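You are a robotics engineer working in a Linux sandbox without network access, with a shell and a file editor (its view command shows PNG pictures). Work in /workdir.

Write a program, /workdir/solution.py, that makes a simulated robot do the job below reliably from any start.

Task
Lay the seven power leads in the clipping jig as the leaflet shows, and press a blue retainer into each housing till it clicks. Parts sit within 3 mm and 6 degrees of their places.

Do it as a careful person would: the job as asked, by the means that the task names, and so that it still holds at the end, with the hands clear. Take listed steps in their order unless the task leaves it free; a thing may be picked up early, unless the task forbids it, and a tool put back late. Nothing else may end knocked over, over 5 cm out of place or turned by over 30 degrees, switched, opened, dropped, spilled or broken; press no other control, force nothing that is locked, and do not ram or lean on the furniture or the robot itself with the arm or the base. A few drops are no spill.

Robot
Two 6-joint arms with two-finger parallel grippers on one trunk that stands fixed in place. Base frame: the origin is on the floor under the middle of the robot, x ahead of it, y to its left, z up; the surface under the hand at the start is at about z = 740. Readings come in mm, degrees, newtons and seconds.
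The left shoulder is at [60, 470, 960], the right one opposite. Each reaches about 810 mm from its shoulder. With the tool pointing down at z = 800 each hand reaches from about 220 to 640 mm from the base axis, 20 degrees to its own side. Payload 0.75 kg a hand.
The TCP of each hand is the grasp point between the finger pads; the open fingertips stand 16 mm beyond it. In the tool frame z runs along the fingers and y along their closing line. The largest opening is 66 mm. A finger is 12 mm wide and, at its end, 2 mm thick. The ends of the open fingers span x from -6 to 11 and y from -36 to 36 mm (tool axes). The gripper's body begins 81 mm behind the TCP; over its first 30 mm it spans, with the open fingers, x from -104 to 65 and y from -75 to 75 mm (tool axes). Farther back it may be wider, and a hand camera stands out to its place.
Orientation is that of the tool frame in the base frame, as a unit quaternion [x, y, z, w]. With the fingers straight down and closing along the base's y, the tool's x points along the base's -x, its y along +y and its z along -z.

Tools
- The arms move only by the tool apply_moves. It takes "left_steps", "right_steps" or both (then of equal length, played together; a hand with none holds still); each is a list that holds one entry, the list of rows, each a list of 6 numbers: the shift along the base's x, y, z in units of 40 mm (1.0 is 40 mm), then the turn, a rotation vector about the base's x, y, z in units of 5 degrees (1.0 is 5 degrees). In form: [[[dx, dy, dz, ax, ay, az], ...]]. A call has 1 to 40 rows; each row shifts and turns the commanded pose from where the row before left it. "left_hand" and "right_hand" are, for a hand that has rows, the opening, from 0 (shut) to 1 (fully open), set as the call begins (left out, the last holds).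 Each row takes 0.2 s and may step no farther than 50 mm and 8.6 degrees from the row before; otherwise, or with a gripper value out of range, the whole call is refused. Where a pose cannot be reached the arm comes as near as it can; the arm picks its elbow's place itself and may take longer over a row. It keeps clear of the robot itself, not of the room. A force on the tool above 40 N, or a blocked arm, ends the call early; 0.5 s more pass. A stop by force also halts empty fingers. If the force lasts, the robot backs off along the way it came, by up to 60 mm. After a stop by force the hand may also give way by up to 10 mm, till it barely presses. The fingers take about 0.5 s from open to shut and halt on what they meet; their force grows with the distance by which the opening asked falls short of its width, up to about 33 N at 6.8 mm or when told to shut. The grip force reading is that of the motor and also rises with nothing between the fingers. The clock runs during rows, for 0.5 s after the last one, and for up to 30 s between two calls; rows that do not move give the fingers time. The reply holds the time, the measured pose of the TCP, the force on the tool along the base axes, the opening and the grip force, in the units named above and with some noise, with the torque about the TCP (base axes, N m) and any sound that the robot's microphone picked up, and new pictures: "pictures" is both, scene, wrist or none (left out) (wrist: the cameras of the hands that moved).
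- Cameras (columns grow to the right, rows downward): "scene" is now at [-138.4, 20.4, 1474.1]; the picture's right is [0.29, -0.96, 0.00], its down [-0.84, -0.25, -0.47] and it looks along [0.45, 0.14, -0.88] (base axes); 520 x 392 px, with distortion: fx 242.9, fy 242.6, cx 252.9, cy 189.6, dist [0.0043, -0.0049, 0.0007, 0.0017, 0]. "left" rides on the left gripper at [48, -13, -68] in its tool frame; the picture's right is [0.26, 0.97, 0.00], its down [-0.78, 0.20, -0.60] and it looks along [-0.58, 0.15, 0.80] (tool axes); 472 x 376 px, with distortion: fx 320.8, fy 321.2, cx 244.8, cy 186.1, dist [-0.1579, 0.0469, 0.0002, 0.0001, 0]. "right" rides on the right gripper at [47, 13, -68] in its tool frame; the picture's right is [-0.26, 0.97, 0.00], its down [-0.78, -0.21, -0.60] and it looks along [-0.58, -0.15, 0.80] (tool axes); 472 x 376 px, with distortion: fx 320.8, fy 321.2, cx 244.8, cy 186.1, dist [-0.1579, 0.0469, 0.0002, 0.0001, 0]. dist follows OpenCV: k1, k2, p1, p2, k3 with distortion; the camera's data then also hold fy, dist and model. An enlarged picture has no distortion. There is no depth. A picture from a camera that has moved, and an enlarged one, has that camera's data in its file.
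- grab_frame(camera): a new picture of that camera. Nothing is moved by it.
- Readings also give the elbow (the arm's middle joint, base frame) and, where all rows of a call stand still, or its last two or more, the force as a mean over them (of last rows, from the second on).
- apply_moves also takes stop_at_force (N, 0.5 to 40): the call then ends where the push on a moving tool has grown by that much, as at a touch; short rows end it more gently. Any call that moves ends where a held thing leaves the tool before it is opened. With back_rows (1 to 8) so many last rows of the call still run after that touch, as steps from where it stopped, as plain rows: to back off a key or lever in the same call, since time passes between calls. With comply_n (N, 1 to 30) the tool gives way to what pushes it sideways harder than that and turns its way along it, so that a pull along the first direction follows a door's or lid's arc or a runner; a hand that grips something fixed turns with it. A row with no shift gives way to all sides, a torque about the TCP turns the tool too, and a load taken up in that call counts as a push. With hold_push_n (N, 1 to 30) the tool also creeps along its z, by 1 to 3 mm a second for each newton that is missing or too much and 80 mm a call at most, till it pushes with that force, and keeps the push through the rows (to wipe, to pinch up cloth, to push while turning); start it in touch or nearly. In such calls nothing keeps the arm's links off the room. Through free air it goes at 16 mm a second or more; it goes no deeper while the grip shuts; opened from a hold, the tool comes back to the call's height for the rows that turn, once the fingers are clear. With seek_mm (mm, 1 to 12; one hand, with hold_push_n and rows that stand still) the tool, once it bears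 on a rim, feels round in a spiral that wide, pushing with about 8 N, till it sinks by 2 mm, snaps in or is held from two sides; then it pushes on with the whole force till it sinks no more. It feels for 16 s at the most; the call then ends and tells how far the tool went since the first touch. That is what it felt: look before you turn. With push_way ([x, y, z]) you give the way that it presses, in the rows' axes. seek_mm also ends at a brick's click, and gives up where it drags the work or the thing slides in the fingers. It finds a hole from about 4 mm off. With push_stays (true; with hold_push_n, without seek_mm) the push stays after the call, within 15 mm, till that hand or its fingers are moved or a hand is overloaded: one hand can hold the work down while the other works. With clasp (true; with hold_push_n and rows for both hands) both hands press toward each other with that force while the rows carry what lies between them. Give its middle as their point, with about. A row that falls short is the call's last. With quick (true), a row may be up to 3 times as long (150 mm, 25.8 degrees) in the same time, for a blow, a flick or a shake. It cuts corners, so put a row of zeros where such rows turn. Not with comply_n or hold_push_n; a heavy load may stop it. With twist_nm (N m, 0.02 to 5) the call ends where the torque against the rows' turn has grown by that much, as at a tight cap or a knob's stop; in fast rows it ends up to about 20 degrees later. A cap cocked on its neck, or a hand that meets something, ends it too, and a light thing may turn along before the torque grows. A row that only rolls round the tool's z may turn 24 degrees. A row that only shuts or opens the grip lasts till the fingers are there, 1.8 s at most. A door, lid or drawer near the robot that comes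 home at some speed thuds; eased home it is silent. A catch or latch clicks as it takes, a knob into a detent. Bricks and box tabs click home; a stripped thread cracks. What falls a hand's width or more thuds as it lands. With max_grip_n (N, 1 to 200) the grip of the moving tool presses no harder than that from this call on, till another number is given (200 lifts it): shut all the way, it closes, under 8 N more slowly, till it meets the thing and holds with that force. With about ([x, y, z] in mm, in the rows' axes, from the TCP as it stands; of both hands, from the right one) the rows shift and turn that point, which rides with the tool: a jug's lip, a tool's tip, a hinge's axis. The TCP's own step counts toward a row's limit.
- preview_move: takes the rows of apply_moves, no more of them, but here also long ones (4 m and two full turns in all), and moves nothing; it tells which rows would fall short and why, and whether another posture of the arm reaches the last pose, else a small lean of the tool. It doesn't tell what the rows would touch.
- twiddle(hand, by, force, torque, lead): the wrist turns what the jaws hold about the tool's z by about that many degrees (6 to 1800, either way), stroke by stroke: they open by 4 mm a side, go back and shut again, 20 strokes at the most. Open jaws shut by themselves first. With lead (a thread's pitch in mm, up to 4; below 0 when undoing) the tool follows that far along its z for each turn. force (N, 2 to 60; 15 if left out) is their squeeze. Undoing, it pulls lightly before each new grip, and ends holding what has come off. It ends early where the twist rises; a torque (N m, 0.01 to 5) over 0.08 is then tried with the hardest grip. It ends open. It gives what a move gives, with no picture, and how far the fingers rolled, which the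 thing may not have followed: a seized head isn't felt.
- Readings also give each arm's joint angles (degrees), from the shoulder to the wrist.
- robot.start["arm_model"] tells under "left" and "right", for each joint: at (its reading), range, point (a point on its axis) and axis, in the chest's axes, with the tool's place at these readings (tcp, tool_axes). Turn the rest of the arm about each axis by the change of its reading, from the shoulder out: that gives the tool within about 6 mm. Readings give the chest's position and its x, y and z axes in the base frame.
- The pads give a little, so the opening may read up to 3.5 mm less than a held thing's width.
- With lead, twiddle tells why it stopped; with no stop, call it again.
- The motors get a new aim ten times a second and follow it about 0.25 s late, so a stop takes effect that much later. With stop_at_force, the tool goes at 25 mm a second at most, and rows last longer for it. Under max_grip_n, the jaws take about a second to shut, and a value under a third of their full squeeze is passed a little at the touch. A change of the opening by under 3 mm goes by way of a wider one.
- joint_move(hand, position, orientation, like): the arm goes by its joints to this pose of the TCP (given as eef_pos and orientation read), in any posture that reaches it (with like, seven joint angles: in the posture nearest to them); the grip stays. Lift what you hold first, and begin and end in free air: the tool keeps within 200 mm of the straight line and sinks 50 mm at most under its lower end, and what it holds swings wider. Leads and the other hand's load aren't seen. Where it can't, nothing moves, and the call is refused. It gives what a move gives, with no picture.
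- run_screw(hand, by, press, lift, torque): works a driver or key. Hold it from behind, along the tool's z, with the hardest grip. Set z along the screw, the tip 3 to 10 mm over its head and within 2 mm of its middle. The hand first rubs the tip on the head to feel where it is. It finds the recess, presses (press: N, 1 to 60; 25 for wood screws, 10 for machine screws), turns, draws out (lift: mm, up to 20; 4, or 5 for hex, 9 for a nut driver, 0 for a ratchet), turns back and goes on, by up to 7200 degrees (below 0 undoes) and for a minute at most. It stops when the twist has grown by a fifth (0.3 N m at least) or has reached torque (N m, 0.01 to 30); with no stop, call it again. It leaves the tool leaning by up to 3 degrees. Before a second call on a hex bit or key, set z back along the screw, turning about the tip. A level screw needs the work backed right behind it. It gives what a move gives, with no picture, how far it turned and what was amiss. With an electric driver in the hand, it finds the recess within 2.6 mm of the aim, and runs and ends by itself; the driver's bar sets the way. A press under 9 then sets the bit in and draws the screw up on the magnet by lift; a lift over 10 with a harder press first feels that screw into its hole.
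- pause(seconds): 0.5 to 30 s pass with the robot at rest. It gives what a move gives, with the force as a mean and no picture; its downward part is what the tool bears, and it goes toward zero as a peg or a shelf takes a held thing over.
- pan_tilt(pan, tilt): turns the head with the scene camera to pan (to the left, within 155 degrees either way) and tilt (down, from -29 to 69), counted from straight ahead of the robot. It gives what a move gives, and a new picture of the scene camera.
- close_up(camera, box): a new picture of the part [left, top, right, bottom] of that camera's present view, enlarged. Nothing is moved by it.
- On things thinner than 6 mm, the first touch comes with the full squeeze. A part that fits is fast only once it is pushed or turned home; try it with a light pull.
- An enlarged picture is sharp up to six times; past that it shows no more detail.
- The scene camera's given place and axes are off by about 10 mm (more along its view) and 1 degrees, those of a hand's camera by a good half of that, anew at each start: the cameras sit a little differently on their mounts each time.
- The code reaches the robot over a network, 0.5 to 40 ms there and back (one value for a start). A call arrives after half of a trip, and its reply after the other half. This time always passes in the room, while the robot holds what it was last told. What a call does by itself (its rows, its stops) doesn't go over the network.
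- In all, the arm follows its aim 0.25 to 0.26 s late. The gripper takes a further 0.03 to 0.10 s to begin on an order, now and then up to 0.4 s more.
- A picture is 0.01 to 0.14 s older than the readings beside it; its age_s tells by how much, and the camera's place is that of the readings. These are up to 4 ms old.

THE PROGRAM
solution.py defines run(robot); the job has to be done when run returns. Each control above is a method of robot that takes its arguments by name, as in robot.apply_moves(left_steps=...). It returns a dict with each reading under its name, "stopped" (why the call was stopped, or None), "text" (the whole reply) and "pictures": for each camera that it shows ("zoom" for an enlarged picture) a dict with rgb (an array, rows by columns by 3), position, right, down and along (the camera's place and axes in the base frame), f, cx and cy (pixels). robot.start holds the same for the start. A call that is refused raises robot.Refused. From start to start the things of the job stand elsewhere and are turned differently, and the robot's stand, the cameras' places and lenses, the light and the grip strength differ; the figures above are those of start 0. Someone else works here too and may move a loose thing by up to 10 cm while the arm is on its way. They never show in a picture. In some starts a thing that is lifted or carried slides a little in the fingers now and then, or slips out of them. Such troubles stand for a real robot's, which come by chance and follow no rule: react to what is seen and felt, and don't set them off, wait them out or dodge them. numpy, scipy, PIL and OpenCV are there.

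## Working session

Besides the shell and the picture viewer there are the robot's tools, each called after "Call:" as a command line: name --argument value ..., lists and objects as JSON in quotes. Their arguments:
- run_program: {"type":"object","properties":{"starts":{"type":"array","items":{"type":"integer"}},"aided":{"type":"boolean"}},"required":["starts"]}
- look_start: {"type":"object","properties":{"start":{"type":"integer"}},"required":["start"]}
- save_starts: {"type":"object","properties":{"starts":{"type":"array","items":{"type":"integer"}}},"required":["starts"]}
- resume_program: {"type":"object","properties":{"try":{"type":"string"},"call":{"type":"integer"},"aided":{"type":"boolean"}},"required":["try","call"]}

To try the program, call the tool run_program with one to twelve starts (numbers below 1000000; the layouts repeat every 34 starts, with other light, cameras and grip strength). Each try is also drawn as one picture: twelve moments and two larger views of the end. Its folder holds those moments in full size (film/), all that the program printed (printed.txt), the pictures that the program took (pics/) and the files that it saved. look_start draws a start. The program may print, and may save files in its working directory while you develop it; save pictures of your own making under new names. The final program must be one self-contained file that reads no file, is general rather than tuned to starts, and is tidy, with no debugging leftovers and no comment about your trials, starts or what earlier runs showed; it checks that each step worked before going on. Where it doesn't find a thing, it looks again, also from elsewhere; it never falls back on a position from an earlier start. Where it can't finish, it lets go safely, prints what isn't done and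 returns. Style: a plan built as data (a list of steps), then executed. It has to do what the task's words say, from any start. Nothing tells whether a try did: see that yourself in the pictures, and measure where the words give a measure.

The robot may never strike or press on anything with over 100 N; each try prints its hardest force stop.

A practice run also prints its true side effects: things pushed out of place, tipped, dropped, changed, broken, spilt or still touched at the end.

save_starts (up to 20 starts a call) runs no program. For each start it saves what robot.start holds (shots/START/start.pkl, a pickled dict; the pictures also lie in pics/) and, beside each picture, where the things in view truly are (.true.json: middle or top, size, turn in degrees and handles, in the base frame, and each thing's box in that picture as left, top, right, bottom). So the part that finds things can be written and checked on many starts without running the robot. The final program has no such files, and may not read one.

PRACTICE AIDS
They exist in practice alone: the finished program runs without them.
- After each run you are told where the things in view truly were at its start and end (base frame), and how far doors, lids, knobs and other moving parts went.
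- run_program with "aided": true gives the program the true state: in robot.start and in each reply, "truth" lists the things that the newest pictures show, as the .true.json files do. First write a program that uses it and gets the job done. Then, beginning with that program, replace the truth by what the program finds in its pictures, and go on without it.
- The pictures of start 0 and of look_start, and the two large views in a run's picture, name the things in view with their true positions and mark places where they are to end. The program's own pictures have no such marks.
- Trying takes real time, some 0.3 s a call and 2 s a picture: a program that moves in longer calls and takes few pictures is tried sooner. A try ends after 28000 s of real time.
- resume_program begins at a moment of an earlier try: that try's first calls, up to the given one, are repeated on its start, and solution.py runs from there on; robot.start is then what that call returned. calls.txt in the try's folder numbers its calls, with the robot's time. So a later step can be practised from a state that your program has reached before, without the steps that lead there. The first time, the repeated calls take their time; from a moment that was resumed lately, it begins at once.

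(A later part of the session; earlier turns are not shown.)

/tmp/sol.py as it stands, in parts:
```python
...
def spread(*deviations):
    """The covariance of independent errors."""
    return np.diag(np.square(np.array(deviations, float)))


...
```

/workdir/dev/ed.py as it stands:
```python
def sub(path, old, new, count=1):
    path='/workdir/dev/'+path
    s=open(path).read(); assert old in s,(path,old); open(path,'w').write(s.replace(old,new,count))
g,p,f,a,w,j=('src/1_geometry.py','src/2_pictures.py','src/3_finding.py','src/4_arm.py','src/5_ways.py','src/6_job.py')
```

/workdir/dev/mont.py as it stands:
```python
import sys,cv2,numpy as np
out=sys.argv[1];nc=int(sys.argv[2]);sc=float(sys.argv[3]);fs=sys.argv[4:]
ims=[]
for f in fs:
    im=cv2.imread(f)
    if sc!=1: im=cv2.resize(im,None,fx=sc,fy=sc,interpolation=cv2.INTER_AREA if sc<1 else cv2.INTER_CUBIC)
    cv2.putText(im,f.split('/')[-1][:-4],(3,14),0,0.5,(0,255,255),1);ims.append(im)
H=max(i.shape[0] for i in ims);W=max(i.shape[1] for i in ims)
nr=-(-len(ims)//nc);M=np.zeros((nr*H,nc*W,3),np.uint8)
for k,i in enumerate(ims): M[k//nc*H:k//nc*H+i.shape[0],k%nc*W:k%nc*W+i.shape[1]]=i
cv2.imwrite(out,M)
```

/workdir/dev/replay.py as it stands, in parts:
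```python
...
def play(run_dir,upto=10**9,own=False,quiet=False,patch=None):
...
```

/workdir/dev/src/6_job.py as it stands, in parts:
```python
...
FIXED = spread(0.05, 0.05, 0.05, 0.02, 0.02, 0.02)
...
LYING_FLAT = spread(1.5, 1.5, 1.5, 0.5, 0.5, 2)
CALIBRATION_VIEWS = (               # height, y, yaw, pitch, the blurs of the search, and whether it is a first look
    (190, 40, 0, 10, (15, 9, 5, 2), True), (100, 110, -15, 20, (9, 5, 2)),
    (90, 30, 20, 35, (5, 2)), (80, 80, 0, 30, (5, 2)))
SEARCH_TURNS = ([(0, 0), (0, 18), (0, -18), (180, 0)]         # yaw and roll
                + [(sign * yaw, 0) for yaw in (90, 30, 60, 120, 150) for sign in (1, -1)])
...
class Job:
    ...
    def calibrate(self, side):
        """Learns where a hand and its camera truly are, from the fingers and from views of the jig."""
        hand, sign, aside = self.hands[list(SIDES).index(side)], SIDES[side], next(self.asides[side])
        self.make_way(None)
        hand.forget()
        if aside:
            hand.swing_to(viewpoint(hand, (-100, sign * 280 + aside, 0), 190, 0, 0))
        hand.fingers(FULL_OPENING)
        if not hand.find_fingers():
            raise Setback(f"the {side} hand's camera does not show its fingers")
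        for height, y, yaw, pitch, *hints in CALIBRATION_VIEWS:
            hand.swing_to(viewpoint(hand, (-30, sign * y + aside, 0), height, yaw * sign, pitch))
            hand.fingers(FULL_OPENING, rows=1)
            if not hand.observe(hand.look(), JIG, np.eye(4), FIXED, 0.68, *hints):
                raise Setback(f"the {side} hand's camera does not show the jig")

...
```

```bash
cd /workdir/dev; grep -v '^=' ../runs/028_start73/printed.txt | cut -c1-200 | awk '$1>305 && $1<385' | grep -v 'sight' | head -80
```

```text
 306.4   mv r tip [-114.1 -313.1   41.8] err [-0.3 -0.7 -1. ] b [ 0.1 -0.  -0.2] F [ 2.  4. -6.] w 21.1 held [-122.6 -313.9   27.    -2.6   -2.5   -2.8]
 306.4    fit#117 call 251 hou sup 0.93/89 d [-0.52 -0.01  0.43 -0.22  0.17 -0.13] chi 0.3
 310.2   mv r tip [ -75.  -120.8   41.8] err [ 0.4 -0.1 -0.2] b [-0.2 -0.4 -0.8] F [ -5. -10.   4.] w 21.1 held [ -84.6 -120.3   27.8    2.5    0.1    1. ]
 311.9   mv r tip [ -36.9 -120.4   35.7] err [-0.3  0.3  1.2] b [ 0.1 -0.5 -0.9] F [ -7. -11.   4.] w 21.1 held [ -46.5 -119.8   21.7    2.9    0.     1.2]
 311.9    fit#118 call 254 jig sup 0.81/178 d [-1.06 -2.65 -3.62 -0.92  0.08 -0.23] chi 1.5
 311.9    fit#119 call 255 hou sup 0.88/93 d [ 0.72  0.06 -1.38 -0.37 -2.99  0.13] chi 0.8
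 314.1   mv r tip [ -30.4 -118.9   31.4] err [0.1 2.  3.9] b [-0.1 -0.3 -0.2] F [ -6. -11.   4.] w 21.1 held [ -40.  -118.1   16.4    3.1   -0.4    1.5]
 315.0   mv r tip [ -29.1 -117.7   30. ] err [-2.   3.2  5.6] b [-0.1  0.8  1.4] F [ -8. -10.   6.] w 21.1 held [ -38.6 -116.9   15.     3.3   -0.6    1.4]
 316.0   mv r tip [ -28.  -117.4   30. ] err [-0.9  3.5  5.6] b [-1.3  2.4  3.1] F [-6. -6.  7.] w 21.1 held [ -37.5 -116.6   15.     3.3   -0.6    1.6]
 316.9   mv r tip [ -27.5 -117.1   29.2] err [-0.4  3.8  4.8] b [-1.9  4.   4. ] F [1. 6. 5.] w 21.1 held [ -37.  -116.3   14.2    3.5   -0.8    1.7]
 317.9   mv r tip [ -27.3 -117.4   28.9] err [-0.2  3.4  4.4] b [-2.3  4.   4. ] F [-6. -8.  6.] w 21.1 held [ -36.8 -116.7   13.8    3.3   -0.8    1.9]
 319.6   mv r tip [ -24.4 -115.9   27.8] err [ 2.4  5.  13.9] b [-2.6  4.   4. ] F [-7. -6. 11.] w 21.1 held [ -33.7 -115.1   12.6    3.7   -1.5    2. ]
 320.6   mv r tip [ -24.9 -119.7   28.4] err [2.2 1.2 3.9] b [-2.6  4.   4. ] F [ 3.  5. -3.] w 21.1 held [ -34.4 -118.9   13.3    3.3   -0.8    1.5]
 321.5   mv r tip [ -23.5 -119.9   28.2] err [3.6 0.9 3.8] b [-1.5  4.   4. ] F [-0.  0.  4.] w 21.1 held [ -33.  -119.1   13.2    3.5   -0.8    1.5]
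 322.4   mv r tip [ -23.8 -120.1   28.1] err [3.3 0.8 3.6] b [0.1 4.  4. ] F [5. 7. 4.] w 21.1 held [ -33.2 -119.4   13.     3.2   -1.1    1.6]
 323.4   mv r tip [ -24.1 -120.2   27.7] err [3.1 0.7 3.2] b [1.8 4.  4. ] F [ 8. 12.  3.] w 21.1 held [ -33.4 -119.6   12.5    2.9   -1.4    1.9]
 324.9   mv r tip [ -24.5 -120.6   27.3] err [ 2.3  0.3 13.4] b [3.3 4.  4. ] F [-3. -5. 11.] w 21.1 held [ -33.7 -119.8   12.1    3.5   -1.8    1.8]
 325.8   mv r tip [ -24.9 -120.7   27.6] err [2.3 0.1 3.1] b [3.3 4.  4. ] F [4. 6. 4.] w 21.1 held [ -34.1 -120.1   12.4    3.2   -1.6    2.1]
 326.5   mv r tip [ -26.2 -122.    27.2] err [ 1.  -1.1  2.8] b [4. 4. 4.] F [ 2. -0.  5.] w 21.1 held [ -35.5 -121.4   12.1    2.7   -1.5    1.9]
 327.3   mv r tip [ -26.3 -122.1   27.2] err [ 0.8 -1.2  2.8] b [4.  3.7 4. ] F [4. 6. 4.] w 21.1 held [ -35.6 -121.5   12.1    2.8   -1.4    1.8]
 328.0   mv r tip [ -26.4 -122.1   27.2] err [ 0.7 -1.3  2.7] b [4.  3.3 4. ] F [-1. -2.  5.] w 21.1 held [ -35.7 -121.5   12.     2.8   -1.3    1.7]
 329.6   mv r tip [ -26.  -121.2   26.9] err [ 0.9 -0.4 13. ] b [4.  2.9 4. ] F [-10. -13.  12.] w 21.1 held [ -35.2 -120.4   11.7    3.2   -1.7    1.4]
 330.3   mv r tip [ -26.2 -121.1   27.1] err [ 0.9 -0.2  2.7] b [4.  2.9 4. ] F [2. 3. 3.] w 21.1 held [ -35.5 -120.5   11.9    2.7   -1.5    1.9]
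 331.1   mv r tip [ -26.4 -121.2   27. ] err [ 0.8 -0.4  2.6] b [4.  3.1 4. ] F [2. 2. 5.] w 21.1 held [ -35.6 -120.6   11.9    2.8   -1.4    1.8]
 331.8   mv r tip [ -26.5 -121.3   27. ] err [ 0.7 -0.5  2.6] b [4.  3.1 4. ] F [0. 1. 5.] w 21.1 held [ -35.8 -120.7   11.9    2.7   -1.3    1.7]
 332.6   mv r tip [ -26.6 -121.2   27.1] err [ 0.6 -0.3  2.7] b [4.  3.1 4. ] F [2. 1. 4.] w 21.1 held [ -35.9 -120.6   12.     2.8   -1.3    1.7]
 334.3   mv r tip [ -28.4 -119.9   21.3] err [-1.6  1.   7.3] b [4.  3.2 4. ] F [-4. -7.  7.] w 21.4 held [ -37.8 -119.2    6.2    3.    -1.     1.6]
 338.4   mv r tip [ -64.6 -128.1   42.1] err [-3.5 -4.8 -4.1] b [4.  3.2 4. ] F [ 6. 12. -7.] w 35.3
 339.5    fit#120 call 281 jig sup 0.63/273 d [-0.85  0.11 -1.03 -0.1   0.13  0.12] chi 1.2
 339.5    fit#121 call 282 hou sup 0.43/112 d [-0.06  1.5  -0.01 -0.05  0.01  1.55] chi 4.1
 339.5    fit#122 call 282 hou sup 0.82/118 d [  1.68  -0.67   4.55   0.08 -12.91   1.54] chi 4.7
 339.5 examined -3 0 EXPECTED 1
 339.5 recover call 282
 339.5 lay -3 call 282
 339.5 survey call 282
 341.9   mv r tip [ -64.9 -127.2   81.9] err [-0.9  1.2  1.9] b [2.3 1.6 2.3] F [ 5.  9. -5.] w 53.5
 343.9 inspect -3 call 291
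 349.7   mv l tip [ -63.5 -106.3   43.7] err [-0.8 -0.2 -1.3] b [0. 0. 0.] F [ 1. -2.  2.] w 53.5
 350.6    fit#123 call 295 jig sup 0.76/339 d [-0.19  0.04 -0.   -0.   -0.    0.02] chi 0.4
 350.6    fit#124 call 296 hou sup 0.53/111 d [-0.93  0.44 -0.04 -0.03 -0.01  2.44] chi 3.3
 350.6    fit#125 call 296 hou sup 0.73/117 d [ 3.53 -0.7   5.59  0.79 -5.94  2.  ] chi 4.8
 350.6 examined -3 0 
 350.6    fit#126 call 297 hou sup 0.43/136 d [ -1.33   4.86  -0.91   1.17  -4.01 -14.69] chi 2.3
 350.6    fit#127 call 297 hou sup 0.76/115 d [ -3.63   0.32   6.1    0.72 -13.72  -0.39] chi 2.6
 350.6    fit#128 call 297 hou sup 0.91/116 d [-15.75   0.65  10.56 -16.28 -17.78  10.77] chi 4.7
 350.6    fit#129 call 297 hou sup 0.67/126 d [-8.11  0.91  4.79 -9.35 -4.06  1.26] chi 2.1
 350.6    fit#130 call 297 hou sup 0.40/111 d [ -1.7   -0.95  -5.06   9.96  12.49 -10.98] chi 3.5
 350.6    fit#131 call 297 hou sup 0.54/117 d [-10.37  -2.05   4.4    4.67  -1.31  -1.7 ] chi 2.0
 350.6    fit#132 call 297 hou sup 0.44/118 d [  3.73   6.03   1.61 -15.82   1.97  -2.18] chi 2.9
 350.6    fit#133 call 297 hou sup 0.51/123 d [ 12.41 -14.98   6.34  16.64   5.7   -8.3 ] chi 5.4
 350.6    fit#134 call 297 hou sup 0.54/135 d [  2.31  -9.82  -6.65 -26.13   5.82   2.52] chi 4.3
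 350.6    fit#135 call 297 hou sup 0.66/102 d [-3.24  9.09 -2.33 -8.76  5.04 -4.84] chi 3.5
 350.6    fit#136 call 297 hou sup 0.53/131 d [-9.57 -4.48 -0.4  10.08 -3.2  -2.04] chi 3.4
 350.6    fit#137 call 297 hou sup 0.70/115 d [-5.72 -4.43  5.22 17.17 -1.6  -2.37] chi 3.4
 350.6    fit#138 call 297 hou sup 0.47/136 d [ 0.13  7.47 -0.81 -0.39  7.96 -6.08] chi 2.6
 350.6    fit#139 call 297 hou sup 0.49/136 d [-3.34  5.96  0.12 -8.68 -3.64 13.87] chi 2.7
 350.6    fit#140 call 297 hou sup 0.43/136 d [-2.59 -5.63  0.23  3.42 -2.41 14.71] chi 2.3
 350.6    fit#141 call 297 hou sup 0.38/135 d [  3.49  -0.34 -11.23  11.38  19.39  -4.71] chi 4.9
 350.6    fit#142 call 297 hou sup 0.43/136 d [ -0.05  11.27   2.17 -14.1   -1.3    5.8 ] chi 3.3
 350.6    fit#143 call 297 hou sup 0.50/135 d [  1.03   6.43  -0.06 -12.06  -2.55   2.68] chi 2.5
 350.6    fit#144 call 297 hou sup 0.56/136 d [ -5.97  -3.    -2.61  17.19   2.31 -21.65] chi 4.2
 350.6    fit#145 call 297 hou sup 0.47/137 d [ -6.37   4.4  -10.47   5.81  21.98  -2.32] chi 5.4
 350.6    fit#146 call 297 hou sup 0.36/121 d [ 1.66  5.12 -1.13  9.18 17.31 25.41] chi 4.3
 350.6    fit#147 call 297 hou sup 0.39/122 d [ 1.1   2.48 -1.54  0.3   6.93 14.65] chi 2.3
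 350.6    fit#148 call 297 hou sup 0.47/131 d [-7.57 -4.34 -2.52  5.44 -0.65  2.21] chi 2.7
 350.6    fit#149 call 297 hou sup 0.39/131 d [ 0.12 -8.14 -0.13  1.63 11.29 -7.89] chi 2.8
 350.6    fit#150 call 297 hou sup 0.55/130 d [-2.17 -7.64 -4.27 -3.95 14.34 25.35] chi 4.0
 350.6    fit#151 call 297 hou sup 0.50/133 d [16.9   5.31  6.58 -3.1   5.62 11.18] chi 3.3
 350.6    fit#152 call 297 hou sup 0.50/100 d [ -0.96  -0.74   0.26   1.22  -3.29 -20.69] chi 2.4
 350.6    fit#153 call 297 hou sup 0.42/132 d [-4.2  -5.34 -0.25  6.07  7.96  5.46] chi 2.5
 350.6    fit#154 call 298 hou sup 0.97/116 d [ 1.23 -1.28  2.22 -0.55 -0.11  0.13] chi 1.8
 350.6    fit#155 call 298 hou sup 0.60/120 d [-3.42  0.11  2.59 -0.08 -0.1  -0.33] chi 1.6
 350.6    measured [ -27.27 -122.18    8.24   -0.05  -19.35    1.92]
 350.6 approach left lead [ -27. -122.    8.   -0.  -19.    2.] cost 1.0 grasp [  0. -30.   0.] skew 0 end [ -36. -120.    0.    0.    0.    0.]  stretch 551 575 call 298
 363.3   mv l tip [ -61.6 -107.    82. ] err [ 1.6 -0.8  2. ] b [0. 0. 0.] F [ 3. -3. -5.] w 53.5
 366.3   mv l tip [ -58.9 -121.9   52.1] err [-0.1  1.1  0.5] b [0. 0. 0.] F [-5.  7.  3.] w 53.5
 366.3    fit#156 call 302 hou sup 0.82/130 d [-2.17  1.05 -1.59  0.48  0.17  0.35] chi 1.0
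 366.3    fit#157 call 303 hou sup 0.87/130 d [ 0.4   0.35 -0.32 -0.18  0.05 -0.22] chi 0.2
 366.3    fit#158 call 303 hou sup 0.50/126 d [-5.29 -0.22  2.71 -0.   -0.15  1.27] chi 2.2
 366.3    measured [ -28.35 -120.82    5.84    0.22  -19.13    2.1 ]
```

```bash
cd /workdir/dev; grep -v '^=' ../runs/028_start73/printed.txt | grep -E 'jig sup|approach|calibrate' | cut -c1-200 | head -48; python3 mont.py /tmp/m.png 2 0.8 ../runs/028_start73/fit{118,120}.jpg
```

```text
   5.0    fit#1 call 10 jig sup 0.80/1124 d [ 1.52  0.59 -7.82  0.16 -0.4  -0.51] chi 2.0
   5.0    fit#2 call 10 jig sup 0.80/1124 d [ 0.65  0.15 -0.4   0.19 -0.6   0.15] chi 0.9
   5.0 calibrate right call 10
  13.2    fit#4 call 15 jig sup 0.79/619 d [ 3.34 26.72 21.53  3.93  0.32  0.32] chi 1.7
  13.2    fit#5 call 15 jig sup 0.66/753 d [  3.62 -13.21  18.72   3.77   0.26   0.12] chi 2.7
  13.2    fit#6 call 15 jig sup 0.80/504 d [ 3.94 67.52 24.22  5.03 -1.48  0.6 ] chi 2.7
  16.6    fit#7 call 18 jig sup 0.81/331 d [ -6.72  -0.56 -10.56  -0.5    0.56   0.15] chi 5.3
  19.1    fit#8 call 21 jig sup 0.68/357 d [-9.81  8.32 -0.53  1.49  0.54  1.08] chi 3.6
  21.2    fit#9 call 24 jig sup 0.75/389 d [-3.5  -0.19 -1.87 -0.44  0.22  0.05] chi 3.2
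  21.2 calibrate left call 24
  28.7    fit#11 call 31 jig sup 0.82/962 d [ 0.65 14.36 -1.01 -0.65  0.99  5.6 ] chi 1.9
  28.7    fit#12 call 31 jig sup 0.76/878 d [  4.64 -25.44  -0.54  -0.68   0.73   5.58] chi 3.2
  28.7    fit#13 call 31 jig sup 0.82/962 d [ 0.65 14.37 -1.   -0.66  0.99  5.6 ] chi 1.9
  32.6    fit#14 call 34 jig sup 0.85/452 d [-0.97 -2.18 -0.13 -0.16  0.15 -0.3 ] chi 0.9
  35.7    fit#15 call 37 jig sup 0.88/785 d [-0.76 -0.43  1.59 -0.37 -0.08 -0.15] chi 1.2
  38.0    fit#16 call 40 jig sup 0.86/560 d [ 0.02 -0.54  0.19 -0.06 -0.05 -0.03] chi 0.4
  38.0 approach left lead [-168.  263.   -8.    0.    0.   34.] cost 0.0 grasp [  0. -25.   0.] skew 0 end [-36. 120.   0.   0.   0.   0.]  stretch 286 435 call 40
  57.8    fit#24 call 54 jig sup 0.90/307 d [-0.48  0.94 -1.09  0.14  0.04 -0.07] chi 0.7
  70.0    fit#26 call 66 jig sup 0.81/427 d [-0.16 -0.01  0.12 -0.03  0.01  0.03] chi 0.9
  70.0 approach left lead [-51. 257.  -8.   0.   0.  10.] cost 0.9 grasp [  0. -25.   0.] skew 0 end [-36.  80.   0.   0.   0.   0.]  stretch 377 454 call 67
  90.5    fit#37 call 81 jig sup 0.94/324 d [ 0.16  0.11  0.07 -0.01 -0.03  0.03] chi 0.2
 100.6    fit#39 call 90 jig sup 0.86/489 d [ 0.18 -0.19  0.21 -0.06 -0.04  0.05] chi 0.7
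 100.6 approach left lead [-117.  187.   -8.    0.    0.    0.] cost 2.4 grasp [  0. -25.   0.] skew 0 end [-36.  40.   0.   0.   0.   0.]  stretch 331 476 call 91
 120.7    fit#50 call 105 jig sup 0.94/380 d [-0.37  0.02 -0.53  0.15  0.01 -0.08] chi 0.7
 130.4    fit#52 call 114 jig sup 0.83/565 d [ 0.24  0.1   0.16 -0.02 -0.04  0.07] chi 0.9
 130.4 approach left lead [ -89. -178.   -8.    0.    0.   -9.] cost 1.0 grasp [  0. -30.   0.] skew 0 end [-36.   0.   0.   0.   0.   0.]  stretch 580 489 call 115
 154.2    fit#63 call 133 jig sup 0.92/394 d [ 0.08 -0.2   0.13 -0.03 -0.02 -0.  ] chi 0.1
 164.1    fit#65 call 142 jig sup 0.88/544 d [-0.26  0.2  -0.21 -0.03  0.07  0.05] chi 1.0
 164.1 approach right lead [  13. -192.   -8.    0.    0.   24.] cost 21.9 grasp [  0. -30.   0.] skew 0 end [ -85. -120.    0.    0.    0.    0.] RELAY stretch 577 586 call 143
 195.8 approach left lead [ -85. -120.    0.    0.    0.    0.] cost 0.0 grasp [  0. -25.   0.] skew 0 end [-36. -40.   0.   0.   0.   0.]  stretch 555 528 call 166
 215.8    fit#84 call 181 jig sup 0.95/381 d [ 0.03 -0.18 -0.18  0.05 -0.02 -0.07] chi 0.5
 225.8    fit#86 call 190 jig sup 0.88/559 d [-0.12  0.21  0.08  0.01  0.02  0.03] chi 0.8
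 225.8 approach right lead [  97. -237.   -8.    0.    0.   26.] cost 25.5 grasp [  0. -45.   0.] skew 0 end [ -85. -120.    0.    0.    0.    0.] RELAY stretch 574 563 call 191
 257.3 approach left lead [ -85. -120.    0.    0.    0.    0.] cost 0.0 grasp [  0. -25.   0.] skew 0 end [-36. -80.   0.   0.   0.   0.]  stretch 556 556 call 210
 279.5    fit#105 call 229 jig sup 0.89/323 d [ 0.06 -0.09 -0.21 -0.01  0.01 -0.01] chi 0.3
 289.3    fit#107 call 238 jig sup 0.81/425 d [ 0.06 -0.16  0.04 -0.02 -0.01 -0.04] chi 0.4
 289.3 approach right lead [-110. -306.   -8.    0.    0.    0.] cost 16.5 grasp [  0. -50.   0.] skew 0 end [ -36. -120.    1.    3.    0.    1.]  stretch 391 574 call 239
 311.9    fit#118 call 254 jig sup 0.81/178 d [-1.06 -2.65 -3.62 -0.92  0.08 -0.23] chi 1.5
 339.5    fit#120 call 281 jig sup 0.63/273 d [-0.85  0.11 -1.03 -0.1   0.13  0.12] chi 1.2
 350.6    fit#123 call 295 jig sup 0.76/339 d [-0.19  0.04 -0.   -0.   -0.    0.02] chi 0.4
 350.6 approach left lead [ -27. -122.    8.   -0.  -19.    2.] cost 1.0 grasp [  0. -30.   0.] skew 0 end [ -36. -120.    0.    0.    0.    0.]  stretch 551 575 call 298
 380.4    fit#162 call 314 jig sup 0.84/181 d [-0.25 -0.04  0.21 -0.05  0.03  0.01] chi 0.5
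 390.8    fit#164 call 324 jig sup 0.80/286 d [ 0.28  0.17 -0.03 -0.04 -0.02  0.01] chi 0.9
 390.8 approach left retainer [-239. -187.    2.    0.    0.    0.] cost 0.0 grasp [  0. -25.   0.] skew 0 end [ -36. -120.    6.    0.    0.    0.]  stretch 537 576 call 325
 408.6    fit#175 call 338 jig sup 0.84/102 d [-0.67 -0.98  0.09 -0.41 -0.    0.28] chi 1.7
 412.2    fit#177 call 342 jig sup 0.88/85 d [-0.16  0.04  0.19  0.01  0.01  0.  ] chi 0.6
 428.2    fit#180 call 362 jig sup 0.84/258 d [ 0.02  1.23 -0.41  0.28  0.04 -0.01] chi 2.4
 428.2 approach left retainer [-240. -148.    2.    0.    0.    4.] cost 0.0 grasp [  0. -25.   0.] skew 0 end [-36. -80.   6.   0.   0.   0.]  stretch 506 546 call 363
```

View /tmp/m.png

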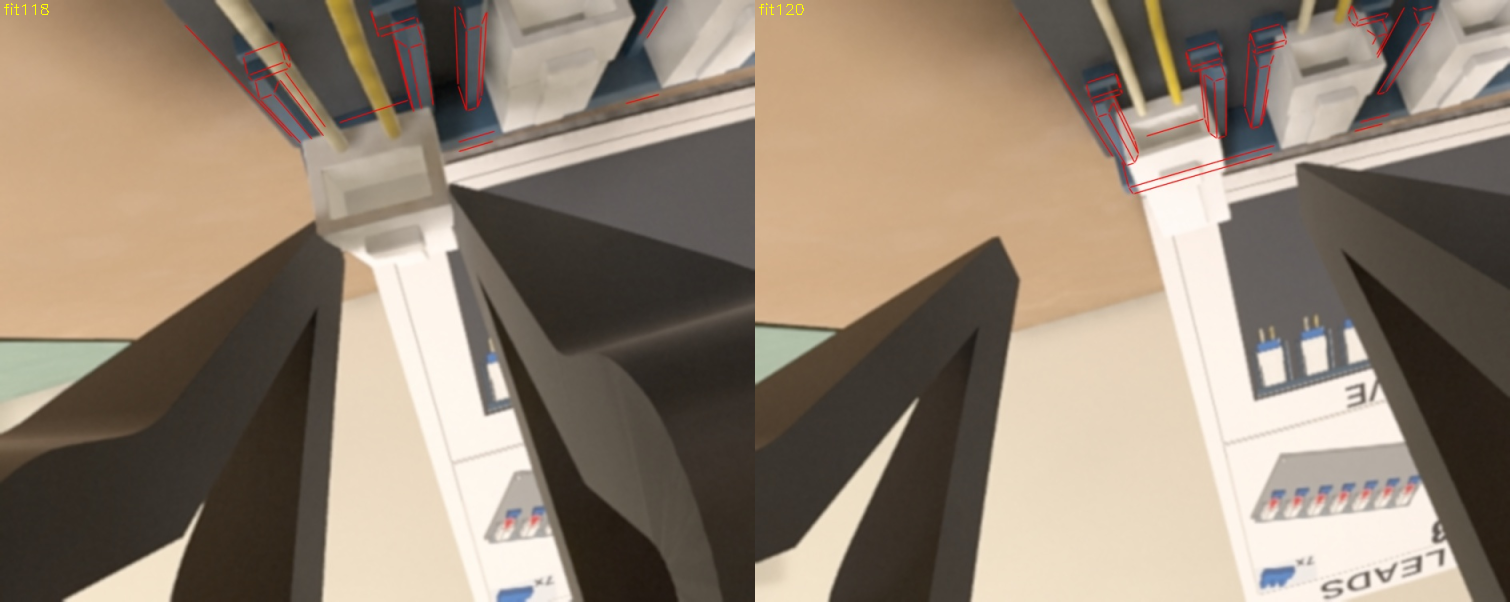

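```bash
cd /workdir/dev; for d in ../runs/02[1-8]_*; do echo -n "$(basename $d) "; awk '/approach/{exit} /calibrate/{printf " |"} /jig sup/&&$4>10{printf " %s:%s", $7, $NF}' $d/printed.txt | sed 's#/[0-9]*##g'; echo; done | cut -c1-200; python3 mont.py /tmp/m.png 2 0.8 ../runs/028_start73/fit00{4,6,7,8}.jpg
```

```text
021_start1  | 0.84:1.6 0.80:0.8 0.83:1.4 0.76:0.6 | 0.80:0.6 0.76:0.9 0.88:1.3 0.84:0.7
021_start10  | 0.87:2.0 0.82:0.8 0.87:1.0 0.84:0.4 | 0.86:1.0 0.91:0.6 0.89:1.0 0.89:0.7
021_start14  | 0.85:1.0 0.82:0.4 0.88:1.3 0.85:0.8 | 0.80:1.2 0.82:1.2 0.87:1.3 0.83:0.7
021_start2  | 0.81:2.3 0.84:1.4 0.89:2.2 0.86:1.0 | 0.81:2.4 0.79:1.1 0.89:1.7 0.83:0.7
021_start3  | 0.82:1.4 0.82:1.7 0.82:1.0 0.81:0.5 | 0.80:2.1 0.71:1.8 0.84:1.6 0.83:0.6
021_start4  | 0.65:1.4 0.62:0.5 0.59:1.9 0.50:1.5 | 0.87:0.7 0.88:1.0 0.89:1.0 0.86:0.7
021_start7  | 0.82:0.9 0.81:1.3 0.82:1.3 0.80:0.6 | 0.82:1.4 0.83:0.9 0.90:0.6 0.83:0.4
021_start8  | 0.87:1.3 0.87:2.1 0.90:2.0 0.83:1.1 | 0.81:1.0 0.78:0.6 0.85:0.9 0.79:0.4
022_start11  | 0.58:0.9 0.50:2.2 0.85:1.6 0.84:2.1 0.90:2.1 0.91:1.5 | 0.85:1.7 0.86:2.1 0.77:3.4 0.85:0.4 0.85:1.3 0.83:1.0
022_start12  | 0.83:2.1 0.74:2.7 0.81:3.2 0.82:1.3 0.84:1.0 0.82:0.3 | 0.80:1.7 0.74:2.4 0.68:3.0 0.71:1.3 0.85:2.7 0.81:0.9
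022_start14  | 0.84:0.9 0.84:0.9 0.84:0.9 0.83:0.7 0.89:1.5 0.82:1.2 | 0.81:1.2 0.79:2.7 0.75:2.8 0.83:0.9 0.87:1.5 0.83:0.9
022_start15  | 0.85:1.8 0.68:2.2 0.83:3.3 0.85:2.1 0.87:1.6 0.83:1.0 | 0.85:2.0 0.82:2.9 0.82:3.2 0.87:0.8 0.90:1.8 0.88:0.4
022_start16  | 0.81:2.1 0.76:2.5 0.79:3.9 0.75:1.3 0.83:1.4 0.82:0.3 | 0.81:1.1 0.77:2.1 0.71:2.5 0.74:1.1 0.84:0.9 0.82:0.6
022_start17  | 0.81:2.1 0.71:3.7 0.80:2.2 0.79:1.4 0.85:0.6 0.78:0.8 | 0.84:1.7 0.78:3.4 0.73:1.9 0.85:1.4 0.87:0.6 0.84:0.5
022_start18  | 0.84:2.8 0.75:3.9 0.80:3.2 0.78:1.5 0.84:1.0 0.82:0.8 | 0.82:2.5 0.69:4.0 0.75:3.3 0.78:1.2 0.85:1.1 0.82:0.7
022_start19  | 0.84:2.2 0.76:2.9 0.81:3.4 0.80:1.0 0.89:1.2 0.82:1.0 | 0.72:2.7 0.72:5.0 0.82:2.2 0.81:1.2 0.87:1.3 0.84:0.7
022_start4  | 0.63:0.9 0.62:4.2 0.78:1.9 0.79:4.5 0.84:4.6 0.81:1.5 | 0.84:0.7 0.83:2.8 0.77:2.1 0.87:1.0 0.90:0.9 0.86:0.4
022_start9  | 0.86:1.6 0.72:2.4 0.85:3.4 0.82:1.7 0.89:1.8 0.81:0.9 | 0.86:1.7 0.86:1.7 0.78:3.4 0.92:1.0 0.89:1.2 0.89:0.8
023_start42  | 0.74:2.4 0.65:4.2 0.84:1.7 0.81:2.8 0.87:2.1 0.85:0.9 | 0.83:1.7 0.87:0.7 0.91:1.6 0.85:0.6
023_start44  | 0.83:2.3 0.78:0.6 0.82:1.0 0.85:0.6 | 0.82:1.6 0.78:1.0 0.88:1.3 0.82:1.1
023_start8  | 0.84:1.3 0.86:1.8 0.88:0.8 0.88:0.8 | 0.81:1.1 0.80:0.7 0.86:1.0 0.79:0.5
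024_start10  | 0.88:2.1 0.83:0.8 0.86:1.2 0.84:0.6 | 0.87:1.1 0.90:0.6 0.90:1.1 0.89:0.4
024_start34  | 0.84:2.5 0.86:0.5 0.88:1.5 0.88:1.0 | 0.83:2.3 0.79:1.0 0.87:0.8 0.84:0.8
024_start36  | 0.86:1.6 0.88:0.9 0.94:1.2 0.88:1.3 | 0.87:1.4 0.83:0.8 0.88:1.2 0.87:0.8
024_start38  | 0.60:2.1 0.66:4.5 0.86:1.4 0.80:1.3 0.85:2.2 0.87:0.8 | 0.86:1.8 0.86:0.9 0.88:1.5 0.84:0.5
025_start10  | 0.87:2.0 0.85:0.6 0.87:1.0 0.82:0.5 | 0.88:1.0 0.91:0.8 0.90:1.0 0.89:0.8
025_start38  | 0.61:2.5 0.69:5.4 0.80:1.6 0.80:4.0 0.90:3.2 0.89:1.4 | 0.84:1.8 0.86:0.8 0.88:1.6 0.86:0.3
025_start42  | 0.75:2.4 0.64:4.7 0.84:1.8 0.83:2.6 0.87:2.1 0.84:0.8 | 0.83:1.7 0.87:0.7 0.91:1.3 0.84:0.5
025_start45  | 0.62:1.2 | | 0.74:2.4 0.59:5.4 0.85:1.6 0.87:3.5 0.87:1.4 0.91:1.8 | 0.78:2.2 0.77:1.2 0.85:0.9 0.80:0.2
025_start76  | 0.73:1.9 0.58:4.1 0.80:1.2 0.85:4.7 0.84:3.0 0.81:0.8 | 0.75:2.1 0.75:4.5 0.85:4.5 0.82:1.3
025_start8  | 0.84:1.3 0.89:3.0 0.88:1.1 0.82:0.7 | 0.79:1.1 0.80:0.6 0.85:1.0 0.79:0.4
026_start35  | 0.83:2.2 0.72:2.9 0.86:3.3 0.81:1.5 0.84:0.6 0.80:0.4 | 0.85:2.2 0.77:3.9 0.77:3.2 0.85:1.4 0.90:1.7 0.87:1.2
026_start37  | 0.83:1.5 0.83:1.5 0.80:3.4 0.85:0.9 0.90:1.6 0.85:0.7 | 0.81:2.4 0.76:3.2 0.69:3.6 0.82:1.0 0.88:1.4 0.84:0.9
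026_start39  | 0.85:1.6 0.75:3.2 0.84:2.0 0.88:1.7 0.92:2.0 0.89:1.0 | 0.82:1.9 0.83:3.3 0.77:2.4 0.79:1.8 0.90:0.9 0.81:0.8
026_start41  | 0.84:1.5 0.76:2.0 0.83:3.4 0.82:1.5 0.87:1.3 0.82:0.5 | 0.79:1.6 0.78:2.9 0.76:2.8 0.86:0.7 0.88:0.6 0.82:0.4
027_start46  | 0.83:2.2 0.71:3.1 0.83:2.2 0.81:1.0 0.78:0.7 0.79:0.4 | 0.78:1.8 0.68:3.5 0.71:2.7 0.72:1.0 0.85:1.3 0.80:1.2
027_start47  | 0.84:0.9 0.75:2.0 0.85:3.2 0.81:1.5 0.82:1.4 0.79:0.5 | 0.78:0.5 0.75:2.4 0.74:2.7 0.77:1.5 0.84:1.0 0.80:0.6
027_start48  | 0.82:1.8 0.70:2.9 0.78:2.7 0.82:0.5 0.88:1.3 0.81:1.1 | | | 0.87:1.3 0.86:2.6 0.77:2.9 0.89:1.1 0.90:1.4 0.88:0.5
027_start49  | 0.87:1.6 0.75:3.0 0.84:2.5 0.83:1.4 0.90:1.9 0.82:0.7 | 0.80:1.3 0.78:3.2 0.73:2.0 0.76:0.5 0.86:1.4 0.82:0.7
028_start68  | 0.84:2.2 0.74:3.7 0.82:2.4 0.82:1.1 0.89:1.3 0.86:0.8 | 0.84:2.1 0.80:3.0 0.77:2.9 0.73:0.9 0.85:1.1 0.80:0.5
028_start69  | 0.81:2.9 0.67:3.9 0.78:3.1 0.80:1.1 0.81:1.3 0.77:0.5 | 0.84:2.3 0.84:3.5 0.78:2.9 0.83:0.8 0.88:0.9 0.83:0.8
028_start70  | 0.81:2.1 0.69:3.5 0.82:2.1 0.77:1.1 0.82:1.0 0.82:0.4 | | | | | | | |
028_start71  | 0.83:1.5 0.74:2.9 0.79:2.2 0.83:1.1 0.86:1.3 0.80:1.0 | 0.85:2.6 0.84:4.1 0.72:3.0 0.83:1.1 0.89:1.4 0.87:0.4
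028_start72  | 0.65:1.8 0.64:3.3 0.86:1.8 0.79:1.0 0.88:1.2 0.82:1.0 | 0.83:1.0 0.85:2.5 0.76:2.5 0.83:0.8 0.88:0.7 0.82:0.3
028_start73  | 0.79:1.7 0.66:2.7 0.80:2.7 0.81:5.3 0.68:3.6 0.75:3.2 | 0.82:1.9 0.76:3.2 0.82:1.9 0.85:0.9 0.88:1.2 0.86:0.4
028_start74  | 0.84:1.3 0.72:2.8 0.80:2.7 0.76:0.9 0.82:1.5 0.78:0.4 | 0.80:1.5 0.77:3.0 0.72:2.7 0.79:1.6 0.88:1.6 0.83:0.5
028_start75  | 0.85:1.1 0.76:2.5 0.85:2.8 0.81:1.1 0.86:1.2 0.80:0.5 | 0.79:1.8 0.70:3.7 0.71:2.2 0.77:1.0 0.85:1.4 0.85:1.0
028_start77  | 0.85:1.9 0.66:4.2 0.81:2.5 0.76:1.2 0.87:1.9 0.80:1.0 | 0.84:1.4 0.85:3.0 0.77:2.6 0.83:1.4 0.89:1.5 0.84:0.6
028_start78  | 0.80:1.7 0.71:3.0 0.72:2.3 0.75:1.0 0.80:1.0 0.80:0.7 | 0.77:1.1 0.68:3.3 0.73:2.3 0.72:1.2 0.83:1.1 0.81:0.9
028_start79  | 0.71:1.4 0.65:3.4 0.85:1.3 0.85:1.4 0.89:1.4 0.91:1.6 | 0.83:1.9 0.77:2.5 0.76:3.4 0.79:0.9 0.88:1.8 0.83:1.1
028_start80  | 0.81:2.0 0.70:2.7 0.79:2.9 0.79:1.4 0.82:0.7 0.80:0.4 | 0.81:1.3 0.77:2.5 0.75:2.9 0.81:0.7 0.88:1.5 0.87:0.6
```

View /tmp/m.png

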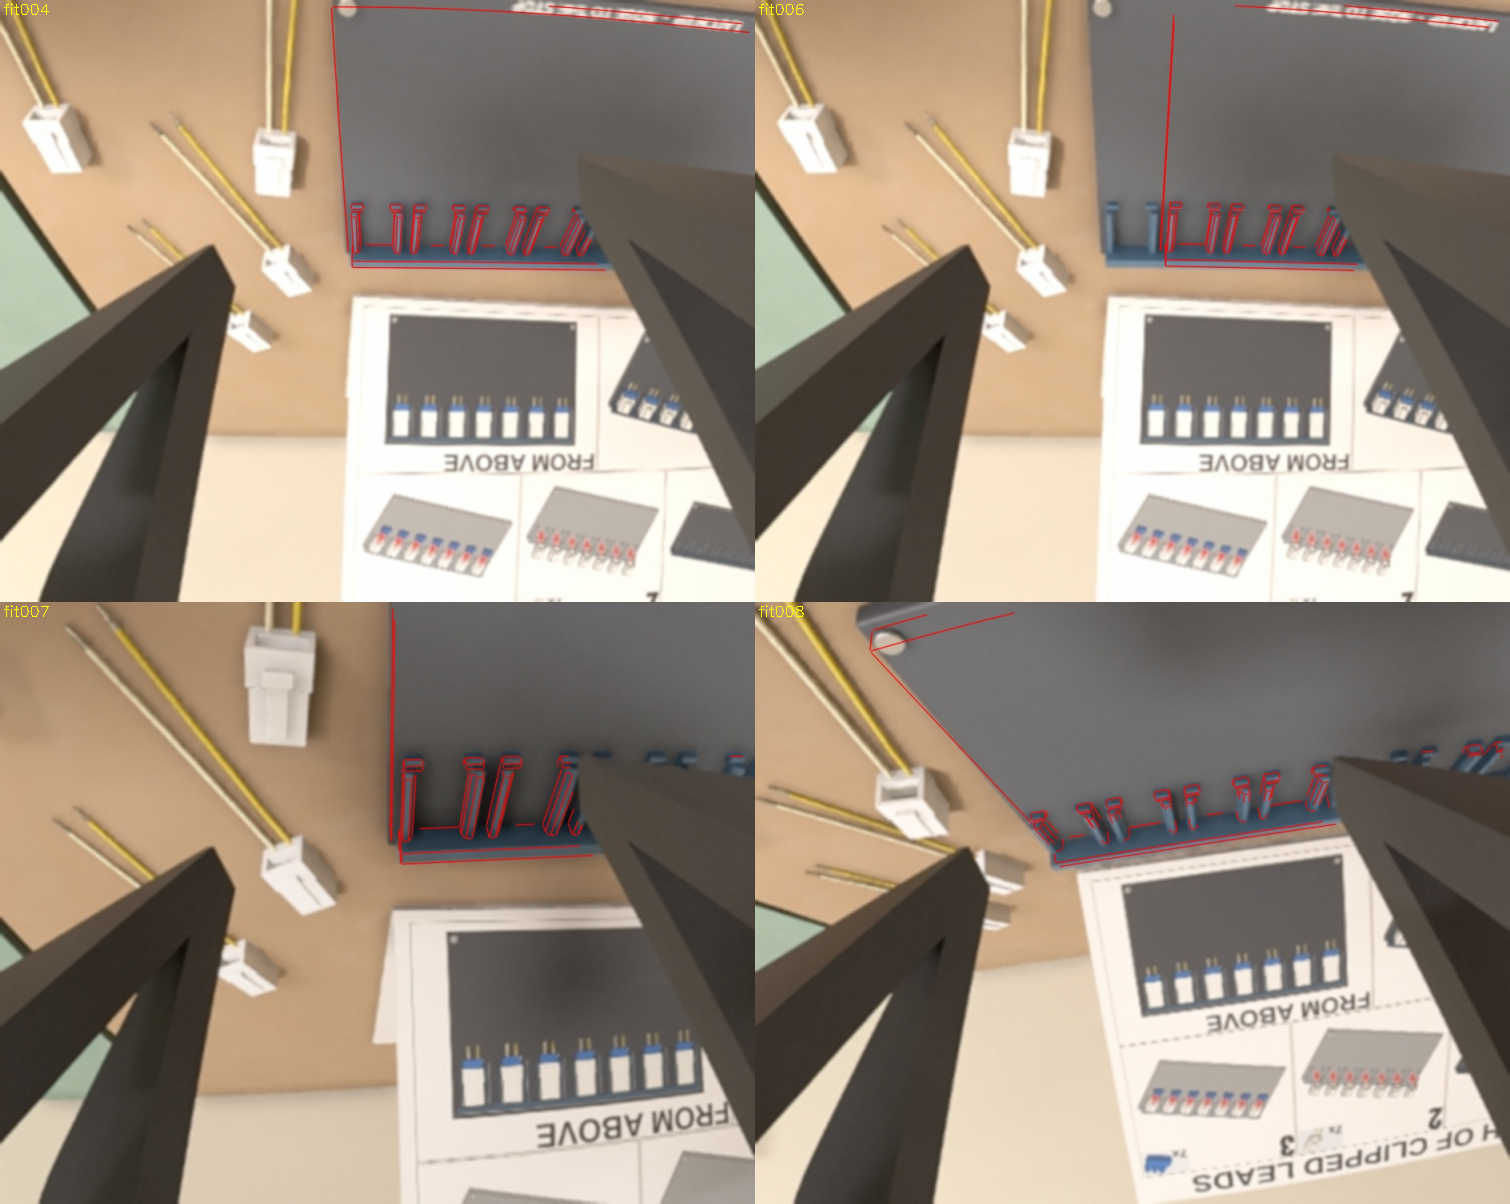

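```bash
cd /workdir/dev; cat > e1.py <<'EOF'
from ed import *
sub(j,'''CALIBRATION_VIEWS = (               # height, y, yaw, pitch, the blurs of the search, and whether it is a first look
    (190, 40, 0, 10, (15, 9, 5, 2), True), (100, 110, -15, 20, (9, 5, 2)),
    (90, 30, 20, 35, (5, 2)), (80, 80, 0, 30, (5, 2)))
''','''ROUGHLY = spread(4, 4, 8, 2, 2, 1.5)
CALIBRATION_VIEWS = (               # height, y, yaw, pitch, how far the view is trusted, the blurs of the search
    (190, 40, 0, 10, ROUGHLY, (15, 9, 5, 2)), (100, 110, -15, 20, FIXED, (15, 9, 5, 2)),
    (90, 30, 20, 35, FIXED, (9, 5, 2)), (80, 80, 0, 30, FIXED, (5, 2)))
''')
sub(j,'''        for height, y, yaw, pitch, *hints in CALIBRATION_VIEWS:''','''        for height, y, yaw, pitch, doubt, blurs in CALIBRATION_VIEWS:''')
sub(j,'''np.eye(4), FIXED, 0.68, *hints):''','''np.eye(4), doubt, 0.68, blurs, first=doubt is ROUGHLY):''')
EOF
python3 e1.py; cat > t_cal.py <<'EOF'
import sys,io,contextlib,re
from replay import *
for d in sys.argv[1:]:
    b=io.StringIO()
    with contextlib.redirect_stdout(b): g,job,log=play(d,40)
    out=[]
    for l in b.getvalue().splitlines():
        t=l.split()
        if 'calibrate' in l: out.append('|' if 'call' in l else 'FAIL')
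        if 'jig sup' in l and int(t[3])>10: out.append(t[6][:4]+':'+t[-1])
    print(d[-11:],*out,flush=True)
EOF
(python3 t_cal.py ../runs/028_* ../runs/024_* ../runs/022_start{4,11,12,19} > /tmp/a.txt & python3 t_cal.py ../runs/02[3567]_* ../runs/021_start4 > /tmp/b.txt; wait); cat /tmp/a.txt /tmp/b.txt
```

```text
028_start68 | 0.82:1.6 0.73:2.7 0.82:1.6 0.83:1.4 0.89:1.2 0.86:0.8 | 0.83:1.9 0.81:2.9 0.82:1.9 0.72:1.1 0.85:1.0 0.80:0.4
028_start69 | 0.80:2.1 0.66:3.0 0.79:2.7 0.80:1.7 0.81:0.4 0.78:0.6 | 0.84:1.9 0.83:2.9 0.78:2.6 0.83:1.4 0.89:0.9 0.83:0.7
028_start70 | 0.81:1.5 0.69:2.8 0.82:1.5 0.79:1.5 0.83:1.2 0.82:0.6 | 0.00:0.0 0.00:0.0 0.00:0.0 FAIL | 0.00:0.0 0.00:0.0 0.10:1.5 FAIL |
028_start71 | 0.83:1.1 0.73:2.6 0.79:1.8 0.82:0.7 0.87:0.5 0.80:0.8 | 0.85:2.3 0.85:3.5 0.71:2.6 0.83:1.2 0.88:0.9 0.86:0.5
028_start72 | 0.67:1.0 0.66:3.5 0.88:1.6 0.79:0.7 0.88:1.6 0.82:0.9 | 0.82:0.8 0.84:2.0 0.75:2.2 0.82:0.6 0.88:0.9 0.82:0.2
028_start73 | 0.79:1.4 0.65:2.3 0.76:2.6 0.83:1.8 0.88:2.3 0.85:0.6 |
028_start74 | 0.84:1.1 0.68:2.7 0.80:2.1 0.77:0.7 0.83:0.9 0.79:0.5 | 0.80:1.2 0.78:2.6 0.71:2.1 0.79:1.4 0.89:1.6 0.83:0.5
028_start75 | 0.85:1.0 0.75:2.2 0.84:2.3 0.82:0.7 0.86:0.7 0.80:0.3 | 0.80:1.4 0.70:2.8 0.71:2.1 0.77:1.2 0.86:0.6 0.84:0.8
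028_start77 | 0.85:1.6 0.70:2.8 0.81:2.3 0.75:0.7 0.87:1.0 0.81:1.1 | 0.84:1.2 0.84:2.5 0.77:2.2 0.82:1.3 0.90:1.7 0.84:0.5
028_start78 | 0.80:1.3 0.71:2.6 0.71:2.0 0.78:1.2 0.81:0.9 0.79:0.7 | 0.78:0.9 0.68:2.3 0.72:2.0 0.71:1.0 0.83:1.0 0.81:0.5
028_start79 | 0.69:1.5 0.60:3.4 0.86:1.3 0.83:0.8 0.90:1.0 0.89:1.3 | 0.83:1.5 0.77:2.3 0.76:2.6 0.80:1.3 0.88:1.2 0.84:0.9
028_start80 | 0.81:1.5 0.70:2.2 0.79:2.5 0.78:1.3 0.81:0.8 0.77:0.4 | 0.81:1.1 0.77:2.0 0.76:2.5 0.82:0.7 0.88:1.3 0.87:0.4
024_start10 | 0.89:1.6 0.79:2.9 0.81:2.8 0.82:1.2 0.86:0.9 0.84:0.8 | 0.87:0.8 0.83:2.5 0.87:0.8 0.90:0.8 0.89:1.0 0.89:0.4
024_start34 | 0.85:1.7 0.74:3.1 0.81:1.9 0.85:1.6 0.89:1.3 0.87:1.1 | 0.83:2.1 0.79:3.2 0.83:2.1 0.78:0.9 0.87:0.7 0.83:0.5
024_start36 | 0.85:1.4 0.74:3.0 0.86:1.7 0.87:0.8 0.95:1.0 0.88:1.2 | 0.87:1.2 0.83:2.4 0.77:2.2 0.84:0.6 0.88:1.5 0.87:0.5
024_start38 | 0.61:2.1 0.72:4.4 0.85:1.4 0.82:0.8 0.91:1.4 0.89:0.9 | 0.85:1.4 0.80:2.9 0.80:1.8 0.86:1.3 0.89:1.5 0.85:0.5
/022_start4 | 0.60:0.8 0.67:3.5 0.79:1.4 0.86:1.3 0.87:1.8 0.85:0.8 |
022_start11 | 0.70:1.5 0.55:3.6 0.83:2.1 0.85:0.8 0.89:1.7 0.91:1.5 | 0.84:1.2 0.87:2.0 0.76:2.5 0.86:1.0 0.89:1.0 0.86:0.7
022_start12 | 0.83:1.6 0.75:3.3 0.81:2.7 0.80:1.3 0.83:0.7 0.80:0.3 | 0.79:1.3 0.73:1.9 0.67:2.7 0.73:1.4 0.86:0.5 0.81:1.0
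022_start19 | 0.84:1.8 0.74:2.6 0.80:3.0 0.81:1.5 0.89:1.2 0.80:0.9 | 0.70:2.7 0.72:4.2 0.82:1.9 0.82:1.4 0.88:1.1 0.84:0.5
023_start42 | 0.69:2.2 0.64:3.7 0.84:1.6 0.81:1.3 0.86:1.6 0.85:0.8 | 0.83:1.6 0.84:2.8 0.77:2.1 0.88:0.8 0.91:1.0 0.85:0.5
023_start44 | 0.83:1.8 0.72:2.8 0.77:2.3 0.80:1.3 0.81:1.6 0.85:0.7 | 0.81:1.3 0.76:2.7 0.71:1.9 0.79:1.1 0.87:0.8 0.81:0.4
/023_start8 | 0.84:1.3 0.73:1.7 0.77:2.8 0.85:1.0 0.89:1.3 0.85:0.9 | 0.80:1.0 0.79:2.1 0.71:2.2 0.81:0.5 0.86:0.7 0.79:0.4
025_start10 | 0.87:1.6 0.77:2.9 0.83:1.9 0.85:1.1 0.86:0.7 0.82:0.6 | 0.88:0.7 0.85:2.5 0.89:0.7 0.91:0.8 0.90:1.0 0.89:0.6
025_start38 | 0.68:3.2 0.70:4.6 0.84:1.2 0.85:1.0 0.90:1.7 0.88:0.6 |
025_start42 | 0.72:2.3 0.65:3.9 0.84:1.6 0.81:1.2 0.87:1.3 0.84:0.6 | 0.83:1.5 0.84:2.7 0.78:2.2 0.88:0.8 0.90:1.0 0.84:0.4
025_start45 | 0.62:2.6 0.56:4.2 0.85:1.4
025_start76 | 0.72:1.8 0.57:3.7 0.81:1.1 0.83:1.7 0.84:1.7 0.78:0.4 | 0.78:1.2 0.76:1.5 0.73:1.3 0.81:1.1 0.87:1.3 0.80:0.6
/025_start8 | 0.84:1.2 0.72:1.8 0.81:2.8 0.89:1.3 0.88:1.3 0.83:0.5 | 0.80:1.0 0.76:2.2 0.69:2.2 0.80:0.6 0.86:0.5 0.79:0.5
026_start35 | 0.83:1.9 0.71:2.3 0.86:2.9 0.81:1.6 0.84:1.0 0.80:0.5 | 0.85:1.9 0.77:1.7 0.76:2.8 0.85:1.4 0.90:1.5 0.87:0.8
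026_start37 | 0.83:1.1 0.83:1.1 0.80:2.7 0.86:1.3 0.90:0.9 0.85:0.8 | 0.81:2.1 0.76:2.7 0.68:3.1 0.82:1.3 0.87:0.8 0.84:0.6
026_start39 | 0.80:1.3 0.74:2.4 0.86:1.5 0.89:1.2 0.91:1.8 0.90:1.1 |
026_start41 | 0.83:1.3 0.76:1.7 0.80:2.9 0.80:1.1 0.86:1.3 0.82:0.6 | 0.80:1.4 0.77:2.2 0.76:2.7 0.86:0.6 0.89:0.5 0.82:0.4
027_start46 | 0.83:1.6 0.72:2.7 0.83:1.6 0.82:1.2 0.78:0.7 0.79:0.6 | 0.78:1.4 0.71:2.5 0.71:2.2 0.74:1.2 0.85:1.1 0.80:0.9
027_start47 | 0.84:0.7 0.74:1.7 0.84:2.5 0.85:1.2 0.81:1.3 0.82:0.4 | 0.78:0.5 0.75:1.8 0.74:2.3 0.80:0.8 0.84:0.9 0.80:0.6
027_start48 | 0.83:1.2 0.69:2.4 0.81:2.2 0.82:1.1 0.87:0.6 0.81:0.9 | 0.38:1.2 0.00:0.0 0.54:3.0 FAIL |
027_start49 | 0.87:1.3 0.75:2.7 0.84:2.0 0.83:1.0 0.90:1.4 0.82:0.8 | 0.80:1.2 0.77:2.8 0.74:1.7 0.77:1.0 0.88:0.7 0.82:0.6
/021_start4
```

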